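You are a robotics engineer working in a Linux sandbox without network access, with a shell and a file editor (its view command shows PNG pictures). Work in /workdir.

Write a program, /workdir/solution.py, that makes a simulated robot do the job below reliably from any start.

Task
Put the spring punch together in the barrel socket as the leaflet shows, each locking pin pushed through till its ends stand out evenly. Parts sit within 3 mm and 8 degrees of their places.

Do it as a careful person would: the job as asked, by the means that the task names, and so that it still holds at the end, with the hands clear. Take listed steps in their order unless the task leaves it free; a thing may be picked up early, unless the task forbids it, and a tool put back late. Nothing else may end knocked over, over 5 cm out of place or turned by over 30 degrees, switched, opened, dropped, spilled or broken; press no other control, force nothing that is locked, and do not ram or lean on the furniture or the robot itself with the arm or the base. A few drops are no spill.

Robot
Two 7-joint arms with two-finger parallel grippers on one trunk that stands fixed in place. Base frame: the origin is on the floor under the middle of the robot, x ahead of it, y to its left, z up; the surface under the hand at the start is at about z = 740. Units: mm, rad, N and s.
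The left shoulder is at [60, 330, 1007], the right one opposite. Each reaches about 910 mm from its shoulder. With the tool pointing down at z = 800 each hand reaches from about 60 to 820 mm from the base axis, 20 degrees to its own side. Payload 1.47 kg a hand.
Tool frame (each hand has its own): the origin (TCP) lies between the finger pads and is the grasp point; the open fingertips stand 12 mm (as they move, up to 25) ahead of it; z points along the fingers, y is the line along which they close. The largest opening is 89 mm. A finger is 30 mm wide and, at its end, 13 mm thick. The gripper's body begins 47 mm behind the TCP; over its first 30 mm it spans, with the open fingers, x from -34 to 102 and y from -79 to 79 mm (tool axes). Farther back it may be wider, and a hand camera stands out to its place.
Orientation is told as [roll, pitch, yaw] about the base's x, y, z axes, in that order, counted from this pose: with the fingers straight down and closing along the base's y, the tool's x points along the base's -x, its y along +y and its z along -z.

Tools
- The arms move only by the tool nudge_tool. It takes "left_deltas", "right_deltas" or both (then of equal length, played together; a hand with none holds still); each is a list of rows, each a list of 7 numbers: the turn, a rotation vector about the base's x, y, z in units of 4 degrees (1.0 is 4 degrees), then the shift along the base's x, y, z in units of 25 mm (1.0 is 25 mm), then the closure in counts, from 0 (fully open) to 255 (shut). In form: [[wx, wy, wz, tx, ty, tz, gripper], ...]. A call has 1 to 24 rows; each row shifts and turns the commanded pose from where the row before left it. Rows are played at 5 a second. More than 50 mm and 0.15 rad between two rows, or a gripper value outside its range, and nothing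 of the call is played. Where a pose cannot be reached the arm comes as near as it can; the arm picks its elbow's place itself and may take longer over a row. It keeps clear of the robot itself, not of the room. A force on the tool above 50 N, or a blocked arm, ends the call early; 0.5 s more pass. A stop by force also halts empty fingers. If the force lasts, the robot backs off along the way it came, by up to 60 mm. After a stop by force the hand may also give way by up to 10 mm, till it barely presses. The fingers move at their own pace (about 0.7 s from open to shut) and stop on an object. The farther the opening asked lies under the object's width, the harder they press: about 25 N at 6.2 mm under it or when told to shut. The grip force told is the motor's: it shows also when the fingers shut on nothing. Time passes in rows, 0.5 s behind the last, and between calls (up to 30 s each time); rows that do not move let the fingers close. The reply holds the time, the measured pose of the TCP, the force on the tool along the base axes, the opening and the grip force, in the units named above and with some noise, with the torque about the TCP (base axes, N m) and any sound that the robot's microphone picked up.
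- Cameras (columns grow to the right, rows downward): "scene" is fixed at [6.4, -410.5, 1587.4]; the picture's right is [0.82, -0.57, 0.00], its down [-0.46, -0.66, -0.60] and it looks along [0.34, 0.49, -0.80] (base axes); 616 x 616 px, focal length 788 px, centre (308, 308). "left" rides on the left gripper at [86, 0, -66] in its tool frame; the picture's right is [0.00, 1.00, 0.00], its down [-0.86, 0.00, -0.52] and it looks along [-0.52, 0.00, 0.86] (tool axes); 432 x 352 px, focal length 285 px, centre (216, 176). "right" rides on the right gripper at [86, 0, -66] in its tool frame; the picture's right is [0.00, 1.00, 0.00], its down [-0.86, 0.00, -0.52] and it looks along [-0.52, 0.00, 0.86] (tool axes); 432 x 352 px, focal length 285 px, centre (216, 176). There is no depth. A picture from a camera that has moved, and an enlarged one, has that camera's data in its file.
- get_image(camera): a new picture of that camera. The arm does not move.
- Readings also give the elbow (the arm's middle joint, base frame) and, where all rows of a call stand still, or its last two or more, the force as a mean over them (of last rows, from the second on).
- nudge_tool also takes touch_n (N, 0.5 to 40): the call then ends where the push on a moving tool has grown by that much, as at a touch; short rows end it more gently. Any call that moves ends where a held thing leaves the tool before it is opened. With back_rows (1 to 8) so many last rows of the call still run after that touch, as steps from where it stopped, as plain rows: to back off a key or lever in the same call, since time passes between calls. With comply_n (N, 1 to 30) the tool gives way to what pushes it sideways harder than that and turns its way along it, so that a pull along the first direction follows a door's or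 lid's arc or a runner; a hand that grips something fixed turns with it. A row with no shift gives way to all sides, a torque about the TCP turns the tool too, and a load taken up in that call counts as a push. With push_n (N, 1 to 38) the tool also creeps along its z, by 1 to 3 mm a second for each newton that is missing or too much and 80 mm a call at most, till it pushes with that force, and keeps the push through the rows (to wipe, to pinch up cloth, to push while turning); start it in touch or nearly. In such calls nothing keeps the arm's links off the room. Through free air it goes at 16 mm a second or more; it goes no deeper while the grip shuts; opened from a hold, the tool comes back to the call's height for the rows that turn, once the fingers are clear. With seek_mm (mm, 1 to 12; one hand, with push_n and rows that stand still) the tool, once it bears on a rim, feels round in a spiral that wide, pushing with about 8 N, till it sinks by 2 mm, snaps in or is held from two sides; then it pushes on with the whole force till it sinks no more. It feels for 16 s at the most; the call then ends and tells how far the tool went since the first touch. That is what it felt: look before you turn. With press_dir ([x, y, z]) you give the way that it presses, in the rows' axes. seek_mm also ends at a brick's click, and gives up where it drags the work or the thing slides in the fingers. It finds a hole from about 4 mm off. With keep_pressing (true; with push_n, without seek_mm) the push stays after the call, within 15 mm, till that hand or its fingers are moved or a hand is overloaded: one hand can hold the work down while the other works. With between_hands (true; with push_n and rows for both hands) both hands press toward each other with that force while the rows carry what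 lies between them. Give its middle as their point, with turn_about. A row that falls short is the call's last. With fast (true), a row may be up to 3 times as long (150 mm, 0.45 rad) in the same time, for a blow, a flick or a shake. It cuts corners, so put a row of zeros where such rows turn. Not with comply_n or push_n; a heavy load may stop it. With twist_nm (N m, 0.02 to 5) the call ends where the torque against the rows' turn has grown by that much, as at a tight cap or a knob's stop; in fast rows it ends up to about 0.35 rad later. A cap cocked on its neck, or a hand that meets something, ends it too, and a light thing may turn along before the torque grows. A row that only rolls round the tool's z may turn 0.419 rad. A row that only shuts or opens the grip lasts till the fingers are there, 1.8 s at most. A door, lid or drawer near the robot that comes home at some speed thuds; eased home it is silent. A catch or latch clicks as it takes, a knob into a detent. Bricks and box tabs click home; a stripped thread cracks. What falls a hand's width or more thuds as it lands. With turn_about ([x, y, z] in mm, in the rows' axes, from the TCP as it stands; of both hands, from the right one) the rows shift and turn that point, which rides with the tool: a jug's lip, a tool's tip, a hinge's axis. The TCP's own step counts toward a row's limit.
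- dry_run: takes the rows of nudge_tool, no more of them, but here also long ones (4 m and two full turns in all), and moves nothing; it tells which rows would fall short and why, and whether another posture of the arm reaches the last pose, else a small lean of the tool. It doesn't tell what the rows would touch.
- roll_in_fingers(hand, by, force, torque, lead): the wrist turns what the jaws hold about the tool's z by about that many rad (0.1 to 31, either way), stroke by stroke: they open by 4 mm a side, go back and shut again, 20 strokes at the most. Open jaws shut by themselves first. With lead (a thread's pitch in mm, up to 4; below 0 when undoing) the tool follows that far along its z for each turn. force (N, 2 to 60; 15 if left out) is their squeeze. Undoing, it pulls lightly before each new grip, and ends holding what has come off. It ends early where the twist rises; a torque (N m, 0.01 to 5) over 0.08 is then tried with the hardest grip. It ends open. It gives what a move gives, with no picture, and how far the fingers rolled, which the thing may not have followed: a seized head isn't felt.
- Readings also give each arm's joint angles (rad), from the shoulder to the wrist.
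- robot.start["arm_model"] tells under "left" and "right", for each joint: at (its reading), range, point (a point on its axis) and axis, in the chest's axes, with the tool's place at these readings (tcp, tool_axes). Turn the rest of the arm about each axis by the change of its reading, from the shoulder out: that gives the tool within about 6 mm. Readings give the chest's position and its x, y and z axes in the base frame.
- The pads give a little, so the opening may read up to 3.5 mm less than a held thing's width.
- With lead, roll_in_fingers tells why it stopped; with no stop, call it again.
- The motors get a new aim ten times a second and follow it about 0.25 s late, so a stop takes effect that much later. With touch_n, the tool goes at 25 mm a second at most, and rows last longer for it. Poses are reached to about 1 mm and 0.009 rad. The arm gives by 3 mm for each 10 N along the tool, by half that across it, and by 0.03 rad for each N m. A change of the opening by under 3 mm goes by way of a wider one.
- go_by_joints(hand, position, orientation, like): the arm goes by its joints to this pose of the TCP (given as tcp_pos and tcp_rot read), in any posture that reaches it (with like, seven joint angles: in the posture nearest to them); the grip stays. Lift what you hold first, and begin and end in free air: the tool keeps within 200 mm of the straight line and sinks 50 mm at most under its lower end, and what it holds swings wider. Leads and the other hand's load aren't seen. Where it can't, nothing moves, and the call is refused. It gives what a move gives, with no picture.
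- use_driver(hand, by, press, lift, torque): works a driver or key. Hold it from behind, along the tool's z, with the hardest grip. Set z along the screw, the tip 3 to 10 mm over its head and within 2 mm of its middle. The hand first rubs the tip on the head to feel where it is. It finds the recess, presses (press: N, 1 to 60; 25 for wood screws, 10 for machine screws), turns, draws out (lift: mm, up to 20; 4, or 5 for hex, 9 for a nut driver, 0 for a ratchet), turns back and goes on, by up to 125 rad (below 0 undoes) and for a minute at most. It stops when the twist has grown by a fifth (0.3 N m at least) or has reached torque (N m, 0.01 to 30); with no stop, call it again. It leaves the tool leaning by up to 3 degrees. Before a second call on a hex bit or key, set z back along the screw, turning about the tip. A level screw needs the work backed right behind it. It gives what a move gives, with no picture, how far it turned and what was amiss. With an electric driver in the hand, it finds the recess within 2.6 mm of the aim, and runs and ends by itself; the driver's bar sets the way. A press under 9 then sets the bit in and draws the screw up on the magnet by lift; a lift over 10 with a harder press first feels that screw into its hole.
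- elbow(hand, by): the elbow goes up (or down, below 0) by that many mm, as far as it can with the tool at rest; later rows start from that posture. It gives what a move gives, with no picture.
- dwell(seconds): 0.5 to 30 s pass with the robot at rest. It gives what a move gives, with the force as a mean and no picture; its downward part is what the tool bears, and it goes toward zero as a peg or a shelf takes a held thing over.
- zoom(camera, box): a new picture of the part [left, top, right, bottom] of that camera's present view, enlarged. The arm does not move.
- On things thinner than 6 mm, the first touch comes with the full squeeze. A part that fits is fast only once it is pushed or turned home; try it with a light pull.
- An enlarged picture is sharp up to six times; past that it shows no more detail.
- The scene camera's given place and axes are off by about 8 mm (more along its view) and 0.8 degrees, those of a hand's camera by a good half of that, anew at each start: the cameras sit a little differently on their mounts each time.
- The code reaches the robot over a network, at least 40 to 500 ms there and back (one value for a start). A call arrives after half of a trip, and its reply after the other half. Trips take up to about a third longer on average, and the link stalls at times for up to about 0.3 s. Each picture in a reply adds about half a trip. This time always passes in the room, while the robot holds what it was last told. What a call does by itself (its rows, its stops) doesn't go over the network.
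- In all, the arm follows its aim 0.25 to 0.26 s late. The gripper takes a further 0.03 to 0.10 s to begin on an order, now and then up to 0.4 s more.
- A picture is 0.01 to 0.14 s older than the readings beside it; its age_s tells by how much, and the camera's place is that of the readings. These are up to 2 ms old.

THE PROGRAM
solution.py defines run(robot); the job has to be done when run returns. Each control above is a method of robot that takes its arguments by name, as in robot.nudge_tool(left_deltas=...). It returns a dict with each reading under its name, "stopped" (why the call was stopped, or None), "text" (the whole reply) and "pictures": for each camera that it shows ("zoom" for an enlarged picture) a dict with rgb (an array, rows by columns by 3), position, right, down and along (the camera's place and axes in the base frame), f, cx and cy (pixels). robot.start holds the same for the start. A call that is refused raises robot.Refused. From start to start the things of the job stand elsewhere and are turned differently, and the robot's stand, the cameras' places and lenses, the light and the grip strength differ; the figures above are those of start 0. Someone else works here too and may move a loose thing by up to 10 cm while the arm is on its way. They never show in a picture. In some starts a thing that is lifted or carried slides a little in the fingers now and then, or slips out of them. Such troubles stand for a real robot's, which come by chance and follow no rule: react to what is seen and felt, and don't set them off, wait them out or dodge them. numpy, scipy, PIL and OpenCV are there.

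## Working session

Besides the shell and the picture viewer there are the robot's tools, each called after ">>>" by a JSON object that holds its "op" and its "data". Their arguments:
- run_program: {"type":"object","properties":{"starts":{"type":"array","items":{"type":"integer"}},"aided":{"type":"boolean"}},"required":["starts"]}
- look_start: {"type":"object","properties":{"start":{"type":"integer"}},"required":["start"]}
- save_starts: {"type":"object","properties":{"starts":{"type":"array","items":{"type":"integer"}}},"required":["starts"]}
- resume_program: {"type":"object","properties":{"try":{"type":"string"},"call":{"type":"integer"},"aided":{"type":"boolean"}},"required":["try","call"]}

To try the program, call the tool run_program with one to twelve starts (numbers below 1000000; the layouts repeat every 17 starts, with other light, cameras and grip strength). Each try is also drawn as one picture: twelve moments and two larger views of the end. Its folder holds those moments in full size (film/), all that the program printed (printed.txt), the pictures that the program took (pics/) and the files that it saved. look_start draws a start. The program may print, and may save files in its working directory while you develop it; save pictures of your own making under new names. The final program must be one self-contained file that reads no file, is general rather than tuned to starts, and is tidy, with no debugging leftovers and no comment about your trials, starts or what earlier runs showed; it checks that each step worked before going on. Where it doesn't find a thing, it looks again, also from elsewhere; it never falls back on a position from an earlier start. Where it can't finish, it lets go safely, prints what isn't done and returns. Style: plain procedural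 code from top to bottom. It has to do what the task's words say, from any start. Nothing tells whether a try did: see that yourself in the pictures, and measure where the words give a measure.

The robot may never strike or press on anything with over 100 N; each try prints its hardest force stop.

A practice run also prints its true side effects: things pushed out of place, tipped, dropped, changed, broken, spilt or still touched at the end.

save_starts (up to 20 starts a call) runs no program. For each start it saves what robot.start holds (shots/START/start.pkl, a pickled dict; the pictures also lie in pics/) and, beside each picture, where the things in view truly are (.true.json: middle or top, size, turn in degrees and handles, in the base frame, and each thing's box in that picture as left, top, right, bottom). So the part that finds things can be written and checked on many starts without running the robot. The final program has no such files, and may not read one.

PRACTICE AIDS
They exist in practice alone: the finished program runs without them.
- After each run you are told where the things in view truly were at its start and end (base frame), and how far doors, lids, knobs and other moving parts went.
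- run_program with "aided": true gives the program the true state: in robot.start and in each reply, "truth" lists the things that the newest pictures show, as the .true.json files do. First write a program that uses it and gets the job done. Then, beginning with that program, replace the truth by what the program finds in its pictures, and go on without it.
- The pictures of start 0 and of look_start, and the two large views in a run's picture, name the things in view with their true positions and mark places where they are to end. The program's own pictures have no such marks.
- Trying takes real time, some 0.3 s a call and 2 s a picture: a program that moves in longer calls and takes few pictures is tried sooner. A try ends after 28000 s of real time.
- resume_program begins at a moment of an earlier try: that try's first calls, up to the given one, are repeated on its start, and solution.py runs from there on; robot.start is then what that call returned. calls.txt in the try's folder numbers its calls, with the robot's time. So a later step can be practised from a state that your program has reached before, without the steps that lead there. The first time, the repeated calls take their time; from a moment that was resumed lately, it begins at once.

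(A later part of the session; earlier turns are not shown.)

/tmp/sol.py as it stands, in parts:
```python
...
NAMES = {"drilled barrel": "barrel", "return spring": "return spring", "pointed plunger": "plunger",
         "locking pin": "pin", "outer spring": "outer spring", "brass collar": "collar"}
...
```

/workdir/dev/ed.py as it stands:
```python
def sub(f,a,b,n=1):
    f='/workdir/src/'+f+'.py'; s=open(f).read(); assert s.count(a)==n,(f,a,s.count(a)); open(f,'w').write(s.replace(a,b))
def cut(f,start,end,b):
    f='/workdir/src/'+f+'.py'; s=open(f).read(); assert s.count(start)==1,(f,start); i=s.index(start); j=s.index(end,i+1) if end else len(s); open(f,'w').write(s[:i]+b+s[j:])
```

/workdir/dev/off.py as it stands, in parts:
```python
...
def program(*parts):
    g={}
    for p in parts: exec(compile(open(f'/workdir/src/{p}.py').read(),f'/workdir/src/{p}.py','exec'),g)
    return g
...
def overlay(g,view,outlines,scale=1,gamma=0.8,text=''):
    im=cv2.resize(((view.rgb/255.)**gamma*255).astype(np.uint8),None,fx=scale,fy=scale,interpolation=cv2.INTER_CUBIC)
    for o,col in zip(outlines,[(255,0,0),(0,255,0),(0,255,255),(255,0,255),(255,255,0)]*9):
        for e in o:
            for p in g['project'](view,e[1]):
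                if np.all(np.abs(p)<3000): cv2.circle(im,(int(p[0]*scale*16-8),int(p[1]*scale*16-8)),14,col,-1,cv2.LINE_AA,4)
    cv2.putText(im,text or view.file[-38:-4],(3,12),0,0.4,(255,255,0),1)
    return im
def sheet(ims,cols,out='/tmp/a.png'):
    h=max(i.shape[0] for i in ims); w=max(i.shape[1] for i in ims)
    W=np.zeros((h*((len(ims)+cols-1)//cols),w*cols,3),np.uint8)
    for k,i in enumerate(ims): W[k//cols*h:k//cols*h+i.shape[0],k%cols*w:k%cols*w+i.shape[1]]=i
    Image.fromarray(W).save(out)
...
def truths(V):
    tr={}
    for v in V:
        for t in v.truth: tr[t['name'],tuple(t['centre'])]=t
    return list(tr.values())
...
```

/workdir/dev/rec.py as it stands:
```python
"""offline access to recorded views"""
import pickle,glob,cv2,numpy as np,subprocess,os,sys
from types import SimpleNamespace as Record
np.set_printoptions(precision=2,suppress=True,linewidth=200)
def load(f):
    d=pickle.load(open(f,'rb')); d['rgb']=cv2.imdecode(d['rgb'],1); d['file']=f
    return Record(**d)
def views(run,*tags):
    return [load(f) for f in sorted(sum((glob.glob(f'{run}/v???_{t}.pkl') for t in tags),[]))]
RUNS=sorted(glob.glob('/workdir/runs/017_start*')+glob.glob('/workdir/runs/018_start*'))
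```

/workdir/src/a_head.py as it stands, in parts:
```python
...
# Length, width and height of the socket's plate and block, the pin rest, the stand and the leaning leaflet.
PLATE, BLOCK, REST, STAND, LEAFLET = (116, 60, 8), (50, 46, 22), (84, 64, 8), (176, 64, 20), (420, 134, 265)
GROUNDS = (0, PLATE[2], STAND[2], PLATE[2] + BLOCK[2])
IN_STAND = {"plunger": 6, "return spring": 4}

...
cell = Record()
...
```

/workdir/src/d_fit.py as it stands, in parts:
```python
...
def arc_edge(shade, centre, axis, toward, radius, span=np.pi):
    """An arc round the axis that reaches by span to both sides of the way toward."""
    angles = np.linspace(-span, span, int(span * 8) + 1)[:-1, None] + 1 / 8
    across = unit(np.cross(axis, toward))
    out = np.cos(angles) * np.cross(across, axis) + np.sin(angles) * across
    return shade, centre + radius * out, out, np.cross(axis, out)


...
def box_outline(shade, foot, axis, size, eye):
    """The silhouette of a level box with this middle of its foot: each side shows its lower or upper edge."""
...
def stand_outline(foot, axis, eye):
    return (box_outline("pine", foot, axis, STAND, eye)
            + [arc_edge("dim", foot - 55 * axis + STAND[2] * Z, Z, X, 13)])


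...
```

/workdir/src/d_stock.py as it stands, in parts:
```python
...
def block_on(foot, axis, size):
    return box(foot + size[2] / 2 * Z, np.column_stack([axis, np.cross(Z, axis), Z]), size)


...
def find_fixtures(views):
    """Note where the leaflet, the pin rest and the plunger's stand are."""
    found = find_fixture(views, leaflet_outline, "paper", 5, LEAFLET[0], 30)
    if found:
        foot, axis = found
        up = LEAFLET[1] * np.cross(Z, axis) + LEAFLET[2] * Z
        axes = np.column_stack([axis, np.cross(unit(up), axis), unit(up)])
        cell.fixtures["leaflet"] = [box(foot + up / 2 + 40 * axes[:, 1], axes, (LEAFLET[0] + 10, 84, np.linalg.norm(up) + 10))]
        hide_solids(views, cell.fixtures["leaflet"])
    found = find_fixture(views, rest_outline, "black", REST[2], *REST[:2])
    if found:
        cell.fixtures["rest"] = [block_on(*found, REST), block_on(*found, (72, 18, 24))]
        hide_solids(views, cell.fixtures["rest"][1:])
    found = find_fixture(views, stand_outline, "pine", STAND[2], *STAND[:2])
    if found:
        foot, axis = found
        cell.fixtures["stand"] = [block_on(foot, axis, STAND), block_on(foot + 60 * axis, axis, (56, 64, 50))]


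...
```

```bash
cd /workdir && head -c 1500 $(ls shots/1/pics/*scene*.true.json | head -1); echo; ./py - <<'E'
from off import *
g=program(*'a_head b_motion c_cam d_fit d_stock'.split())
for run in sorted(glob.glob('runs/02[23]_start*')):
    tr=[t for t in truths(views(run,'overview')[:12]) if t['name']=='plunger stand']
    o=run[5:]
    last=None
    if run.endswith('171'): print(tr[0])
    for f in sorted(glob.glob(run+'/cell_*.pkl'),key=lambda f:int(f.split('_')[-1][:-4])):
        d=pickle.load(open(f,'rb'))
        if 'stand' in d['fixtures'] and tr:
            s=d['fixtures']['stand'][0]; a=g['heading'](np.radians(tr[0]['yaw'])); e=s.middle-tr[0]['centre']
            r=' (%.0f %.0f %.0f°)'%(e@a,e@np.cross([0,0,1],a),np.degrees(g['wrap'](g['azimuth'](s.axes[:,0])-np.radians(tr[0]['yaw']))))
            if r!=last: o+=r
            last=r
    print(o)
E
```

```text
{"time_s": 0.0, "things": [{"name": "drilled barrel", "centre": [412.0, 240.0, 782.0], "size": [25.0, 25.0, 85.0], "yaw": -179.0, "tilt": 0, "foot_top_z": [740.0, 825.0], "box": [55, 355, 96, 401]}, {"name": "return spring", "centre": [283.0, 102.0, 768.0], "size": [10.0, 10.0, 48.0], "yaw": -69.0, "tilt": 0, "foot_top_z": [744.0, 792.0], "box": [236, 405, 247, 423]}, {"name": "pointed plunger", "centre": [304.0, 48.0, 816.0], "size": [18.0, 18.0, 140.0], "yaw": -69.0, "tilt": 0, "foot_top_z": [746.0, 886.0], "box": [260, 328, 281, 376]}, {"name": "locking pin", "centre": [385.0, -199.0, 743.0], "size": [40.0, 6.0, 6.0], "yaw": 111.0, "tilt": 0, "foot_top_z": [740.0, 746.0], "box": [399, 222, 419, 246]}, {"name": "outer spring", "centre": [346.0, -37.0, 759.0], "size": [24.0, 24.0, 38.0], "yaw": 70.0, "tilt": 0, "foot_top_z": [740.0, 778.0], "box": [307, 300, 327, 330]}, {"name": "brass collar", "centre":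 [320.0, -193.0, 744.0], "size": [26.0, 26.0, 8.0], "yaw": 68.0, "tilt": 0, "foot_top_z": [740.0, 748.0], "box": [425, 264, 447, 285]}, {"name": "locking pin", "centre": [249.0, -62.0, 743.0], "size": [40.0, 6.0, 6.0], "yaw": -32.0, "tilt": 0, "foot_top_z": [740.0, 746.0], "box": [376, 357, 382, 390]}, {"name": "plunger stand", "centre": [282.0, 104.0, 765.0], "size": [176.0, 64.0, 50.0], "yaw": -69.0, "tilt": 0, "foot_top_z": [740.0, 790.0], "box": [169, 341, 310, 502]}, {"name": "pin rest", "centre": [327.0, -260.0, 752.0], "size": [64.0, 84.0, 24.0], "yaw": -90.0, "tilt": 
022_start152 (-2 1 -0°)
022_start153 (-2 -1 -2°) (-2 -2 -1°)
022_start154 (-2 2 2°) (-2 1 3°)
022_start155 (-2 -1 -1°) (-2 0 -1°)
022_start156 (-3 -2 -2°)
022_start158 (-4 1 1°) (-4 0 1°)
022_start159 (-2 3 2°) (-2 2 1°)
022_start160 (-3 1 -2°) (-5 1 -1°) (-4 2 -1°) (-4 4 2°) (-4 1 -1°) (-4 0 -2°) (-4 4 2°) (-4 2 -1°)
022_start163 (-3 2 2°) (-2 -1 -2°)
022_start164 (-3 -2 -1°) (-4 -0 -0°) (-3 -1 -1°) (-3 -1 -2°)
022_start167 (-1 2 -0°) (-2 -1 -2°) (-1 -1 -2°) (-1 0 -0°) (-2 -1 -2°) (-2 0 -0°) (-2 1 -1°) (-2 -0 -1°)
022_start168 (-3 -0 2°) (-4 -0 1°) (-3 -0 2°) (-3 -2 0°) (-3 0 2°) (-3 -1 1°) (-3 -0 2°)
023_start170 (-3 2 1°) (-3 -2 3°) (-3 -1 3°) (-3 -2 3°) (-3 -4 1°) (-3 -2 2°)
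{'name': 'plunger stand', 'centre': [282.0, 104.0, 765.0], 'size': [176.0, 64.0, 50.0], 'yaw': -69.0, 'tilt': 0, 'foot_top_z': [740.0, 790.0]}
023_start171 (-2 2 2°) (-3 2 2°) (-2 2 2°) (-3 2 3°) (-3 2 2°) (-3 1 3°)
023_start173 (-1 -1 -1°) (-1 -0 -1°) (-1 -1 -1°) (-2 -0 -1°) (-1 -1 -1°) (-2 -0 -1°) (-2 -1 -1°)
023_start174 (-0 2 0°) (-1 1 1°) (-1 2 1°) (-2 1 1°) (-1 1 1°)
023_start175 (-0 1 -0°) (-0 1 0°) (-1 2 -1°) (0 1 -1°) (1 2 -0°) (-1 2 -0°) (0 1 -1°)
023_start176 (-3 4 2°) (-3 3 2°)
023_start177 (0 -0 -1°) (0 0 -0°) (-0 -1 0°) (-0 -0 -1°) (0 -1 -1°) (0 -1 -0°) (-0 -1 -0°) (0 -1 -0°) (0 2 1°)
023_start178 (-1 2 2°) (-1 0 1°) (-0 2 2°) (-1 2 2°) (-1 -1 -0°) (-2 2 2°) (-2 1 2°) (-0 1 1°) (0 3 2°) (-0 -1 -0°)
023_start179 (-2 3 2°) (-1 2 2°) (-1 3 2°) (-2 3 1°) (-2 3 2°) (-1 3 2°) (-2 3 2°) (-1 3 2°) (-2 2 2°) (-1 3 2°)
023_start180 (-2 -1 1°) (-2 -2 -0°) (-2 1 2°) (-2 -1 -0°) (-2 -2 -1°) (-3 -2 -1°)
023_start182 (-2 2 1°) (-2 0 1°) (-2 1 1°) (-2 1 0°) (-2 0 0°) (-2 1 -0°) (-2 1 1°) (-2 0 -0°)
023_start184 (-3 -1 0°) (-2 -0 -1°) (-2 -1 -1°) (-2 -1 -2°) (-3 -0 -1°) (-2 -1 -1°) (-3 -0 -1°) (-2 -1 -2°)
```

```bash
cd /workdir && ./py - <<'E'
from ed import *
sub('a_head','''PLATE, BLOCK, REST, STAND, LEAFLET = (116, 60, 8), (50, 46, 22), (84, 64, 8), (176, 64, 20), (420, 134, 265)
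GROUNDS = (0, PLATE[2], STAND[2], PLATE[2] + BLOCK[2])
''','''PLATE, BLOCK, REST, LEAFLET = (116, 60, 8), (50, 46, 22), (84, 64, 8), (420, 134, 265)
STAND, STAND_STEP, STAND_BLOCK = (176, 64, 16), (120, 64, 16), (56, 64, 50)
GROUNDS = (0, PLATE[2], STAND[2], PLATE[2] + BLOCK[2], STAND_BLOCK[2])
''')
sub('d_fit','''    return (box_outline("pine", foot, axis, STAND, eye)
            + [arc_edge("dim", foot - 55 * axis + STAND[2] * Z, Z, X, 13)])
''','''    step = box_outline("pine", foot - 28 * axis, axis, STAND_STEP, eye)
    block = box_outline("pine", foot + 60 * axis, axis, STAND_BLOCK, eye)
    return step[1:] + block[:1] + block[2:] + [arc_edge("dim", foot - 55 * axis + STAND[2] * Z, Z, X, 13)]
''')
sub('d_stock','block_on(foot + 60 * axis, axis, (56, 64, 50))','block_on(foot + 60 * axis, axis, STAND_BLOCK)')
E
cat > dev/surveys.py <<'E'
"""recorded surveys: helpers"""
from off import *
import re,time
ALL='a_head b_motion c_cam d_fit d_stock e_act f_fit g_run'.split()
def surveys(run):
    """(last view number, count) of each take_stock of a run"""
    return [(int(m[0]),int(m[1])) for m in re.findall(r'v(\d+)\]\s+stock done \w+ (\d+)',open(run+'/log.txt').read())]
def setup(g,run,n,count=12):
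    fs=[f for f in sorted(glob.glob(run+'/v???_overview.pkl')) if int(os.path.basename(f)[1:4])<=n][-count:]
    V=[load(f) for f in fs]; cell=g['cell']
    ds=[pickle.load(open(f,'rb')) for f in sorted(glob.glob(run+'/cell_*.pkl'),key=lambda f:int(f.split('_')[-1][:-4]))]
    d=next(d for d in ds if d['loose']); vars(cell).update(d); cell.missed=[]; cell.loose=[]
    cell.fixtures={k:v for k,v in cell.fixtures.items() if k in('robot','socket','unseen')}
    cell.fitted=[Record(**p) for p in V[-1].fitted]; cell.corner=V[-1].corner
    return V
def R(s): return glob.glob('/workdir/runs/*start%s'%s)[-1]
E
cat > dev/standfit.py <<'E'
from surveys import *
g=program(*ALL); cell=g['cell']
for run in sorted(glob.glob('runs/02[23]_start*'))[int(sys.argv[1])::2]:
    n,c=surveys(run)[1]; V=setup(g,run,n)
    for v in V: v.place,v.axes=g['camera_pose'](v,cell.mount[v.hand]); g['develop'](v)
    g['find_bench'](V); g['find_fixtures'](V); t=[t for t in truths(V) if t['name']=='plunger stand'][0]
    s=cell.fixtures['stand'][0]; a=g['heading'](np.radians(t['yaw'])); e=s.middle-t['centre']
    print(run[5:],'(%.1f %.1f %.1f°)'%(e@a,e@np.cross([0,0,1],a),np.degrees(g['wrap'](g['azimuth'](s.axes[:,0])-np.radians(t['yaw'])))),flush=True)
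E
(./py dev/standfit.py 0 & ./py dev/standfit.py 1; wait)
```

```text
022_start153 (-2.5 1.7 1.3°)
022_start152 (-2.9 1.6 0.4°)
022_start154 (-2.9 1.4 1.9°)
022_start155 (-3.1 -0.2 -0.7°)
022_start156 (-2.9 -1.7 -1.9°)
022_start158 (-3.7 1.7 0.8°)
022_start159 (-3.2 2.8 1.6°)
022_start160 (-4.7 2.2 0.1°)
022_start163 (-3.2 1.8 1.3°)
022_start164 (-4.0 -1.8 -1.3°)
022_start167 (-2.4 1.4 0.0°)
022_start168 (-4.7 0.2 1.2°)
023_start170 (-3.4 1.7 0.8°)
023_start171 (-2.4 1.8 2.0°)
023_start173 (-1.9 -0.8 -1.5°)
023_start174 (-1.3 1.7 0.0°)
023_start175 (-1.7 2.2 0.4°)
023_start176 (-3.3 3.4 1.2°)
023_start178 (-1.4 1.7 1.6°)
023_start177 (-0.4 -0.3 -0.8°)
023_start180 (-2.6 0.1 0.9°)
023_start179 (-2.6 2.2 1.5°)
023_start184 (-3.0 -0.5 -0.6°)
023_start182 (-2.7 1.8 0.8°)
```

```bash
cd /workdir && ./py - <<'E'
from surveys import *
g=program(*ALL); cell=g['cell']; ims=[]
for s in (176,160):
    run=R(s); n,c=surveys(run)[1]; V=setup(g,run,n)
    for v in V: v.place,v.axes=g['camera_pose'](v,cell.mount[v.hand]); g['develop'](v)
    t=[t for t in truths(V) if t['name']=='plunger stand'][0]; a=g['heading'](np.radians(t['yaw'])); c=np.array([*t['centre'][:2],740.])
    for v in sorted(V,key=lambda v:np.linalg.norm(g['project'](v,c)-v.centre))[:3]:
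        p=(g['project'](v,c)*3).astype(int)
        im=overlay(g,v,[g['stand_outline'](c,a,v.place)],3); ims.append(cv2.getRectSubPix(im,(560,560),tuple(map(float,p))))
        l=(g['likeness'](v.tones,'pine')*255).astype(np.uint8); l=cv2.resize(np.dstack([l]*3),None,fx=3,fy=3); ims.append(cv2.getRectSubPix(l,(560,560),tuple(map(float,p))))
sheet([ims[i] for i in (0,2,4,1,3,5,6,8,10,7,9,11)],3,'pics/a.png')
E
```

```text
(no output)
```

View /workdir/pics/a.png

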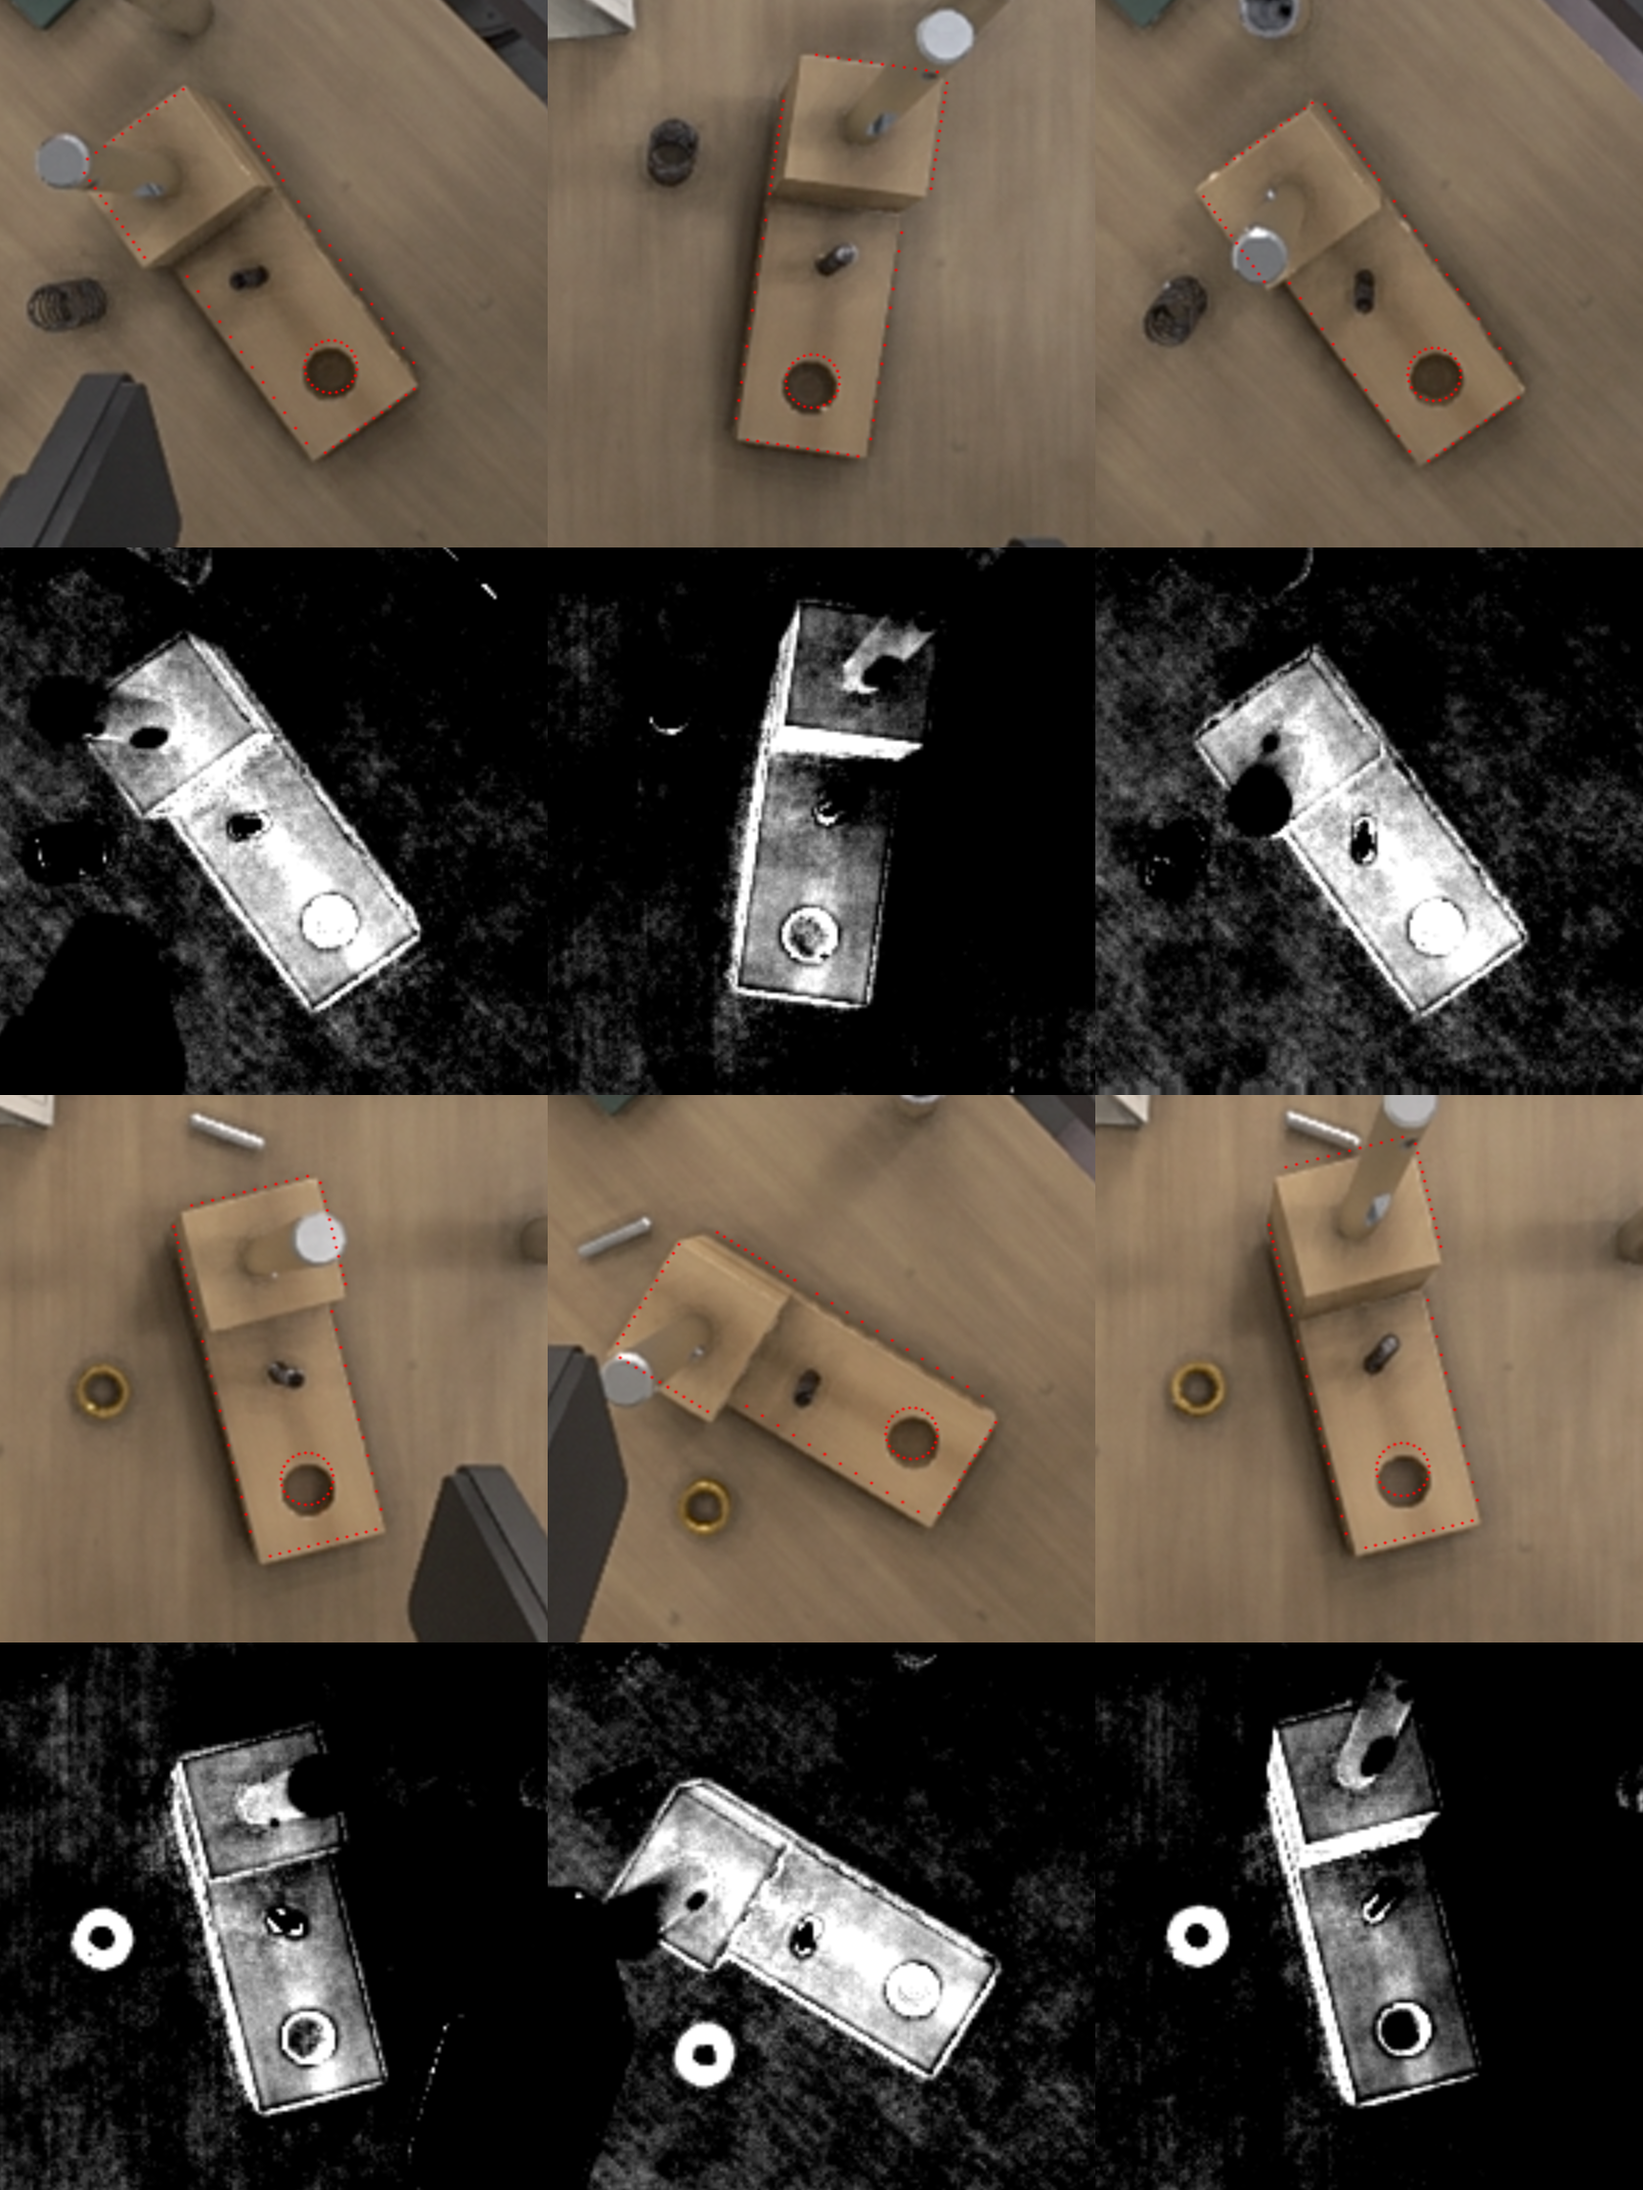

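```bash
cd /workdir && ./py - <<'E'
from ed import *
sub('d_fit','foot - 55 * axis + STAND[2]','foot - 58 * axis + STAND[2]')
E
(./py dev/standfit.py 0 & ./py dev/standfit.py 1; wait) | tr '\n' ' '
./py - <<'E'
from surveys import *
for run in sorted(glob.glob('runs/023_start*')):
    g=program(*ALL); last=None
    for n,c in surveys(run)[1:]:
        if c!=12 and c!=11: continue
        V=[load(f) for f in sorted(glob.glob(run+'/v???_overview.pkl')) if n-c<int(os.path.basename(f)[1:4])<=n]
        if not V: continue
        T=sorted((NAMES[t['name']][:6],*map(int,t['centre']),t['tilt']) for t in truths(V) if t['name'] in NAMES and abs(t['centre'][1])<480)
        new=[t for t in T if last is not None and not any(t[0]==u[0] and np.linalg.norm(np.array(t[1:4])-u[1:4])<4 for u in last)]
        print(run[9:],n,len(V[-1].fitted),new) if new else print('   ',n,end='\n' if 0 else '')
        last=T
    print()
E
```

```text
022_start153 (0.4 1.7 1.1°) 022_start152 (-1.0 1.6 0.8°) 022_start155 (-1.9 -0.3 -0.5°) 022_start154 (0.7 1.5 1.8°) 022_start158 (-1.4 1.7 0.8°) 022_start156 (-0.8 -1.8 -1.9°) 022_start160 (-2.0 2.1 -0.0°) 022_start159 (-0.3 2.7 1.7°) 022_start164 (-1.9 -1.9 -1.3°) 022_start163 (-0.5 1.8 1.4°) 022_start168 (-0.9 0.2 1.5°) 022_start167 (-1.2 1.6 -0.2°) 023_start171 (1.0 1.9 2.0°) 023_start170 (-1.4 1.8 0.9°) 023_start174 (0.6 1.7 0.1°) 023_start173 (0.9 -0.8 -1.5°) 023_start176 (-2.7 4.0 0.7°) 023_start175 (1.9 0.1 -1.3°) 023_start178 (1.2 1.8 1.5°) 023_start177 (1.5 -0.3 -0.9°) 023_start180 (-0.1 0.3 1.0°) 023_start179 (-0.6 2.2 1.5°) 023_start184 (-1.6 -0.8 -0.7°) 023_start182 (-0.6 1.9 0.6°)     57    73    89    105    125    141
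    59    77    94    111    132    149
    56start173 82 2 [('outer ', 196, -199, 752, 90), ('plunge', 436, -108, 749, 90), ('return', 317, -110, 778, 0)]
start173 123 4 [('pin', 317, -109, 822, 56), ('plunge', 316, -110, 828, 0)]
    150    177    207    240    267
    55    71    87    103    123    139
    48start175 81 1 [('barrel', 317, -110, 792, 0), ('pin', 336, 161, 743, 146), ('return', 341, 109, 745, 90)]
    97    113start175 139 2 [('return', 317, -109, 778, 180)]
start175 177 4 [('outer ', 364, 58, 759, 180), ('pin', 317, -108, 822, 169), ('plunge', 317, -110, 828, 0)]

    66start176 92 2 [('plunge', 217, 64, 55, 90), ('return', 317, -9, 778, 0)]
    119    146    173    206    233
    52start177 80 1 [('barrel', 317, -60, 792, 0), ('return', 303, 126, 745, 90)]
    96    112    128    144    160    176
    55    71    87    103start178 129 2 [('plunge', 381, -9, 777, 115), ('return', 317, -110, 778, 0)]
    147start178 178 3 [('plunge', 317, -110, 828, 0)]
start178 213 5 [('outer ', 317, -110, 854, 0), ('pin', 317, -109, 822, 56)]
    232
    57    73    89start179 119 2 [('plunge', 495, -169, 749, 90), ('return', 317, -111, 778, 180)]
start179 138 2 [('plunge', 415, -110, 749, 90)]
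start179 169 3 [('pin', 273, -260, 3, 101), ('plunge', 318, -110, 828, 0)]
    189    211start179 257 6 [('collar', 317, -110, 877, 0), ('outer ', 317, -110, 854, 0), ('pin', 317, -110, 822, 34)]
    283    300    317    343    360    386
    55    71    87    103    123    139
    41start182 69 1 [('barrel', 317, -10, 792, 0), ('return', 350, 51, 814, 0)]
    85    101    119    135    153    169
    71start184 98 2 [('return', 567, 40, 778, 0)]
start184 136 4 [('outer ', -193, 90, 12, 90), ('pin', 567, 39, 822, 56), ('plunge', 567, 40, 828, 0)]
    163    190    217    247    274    301
```

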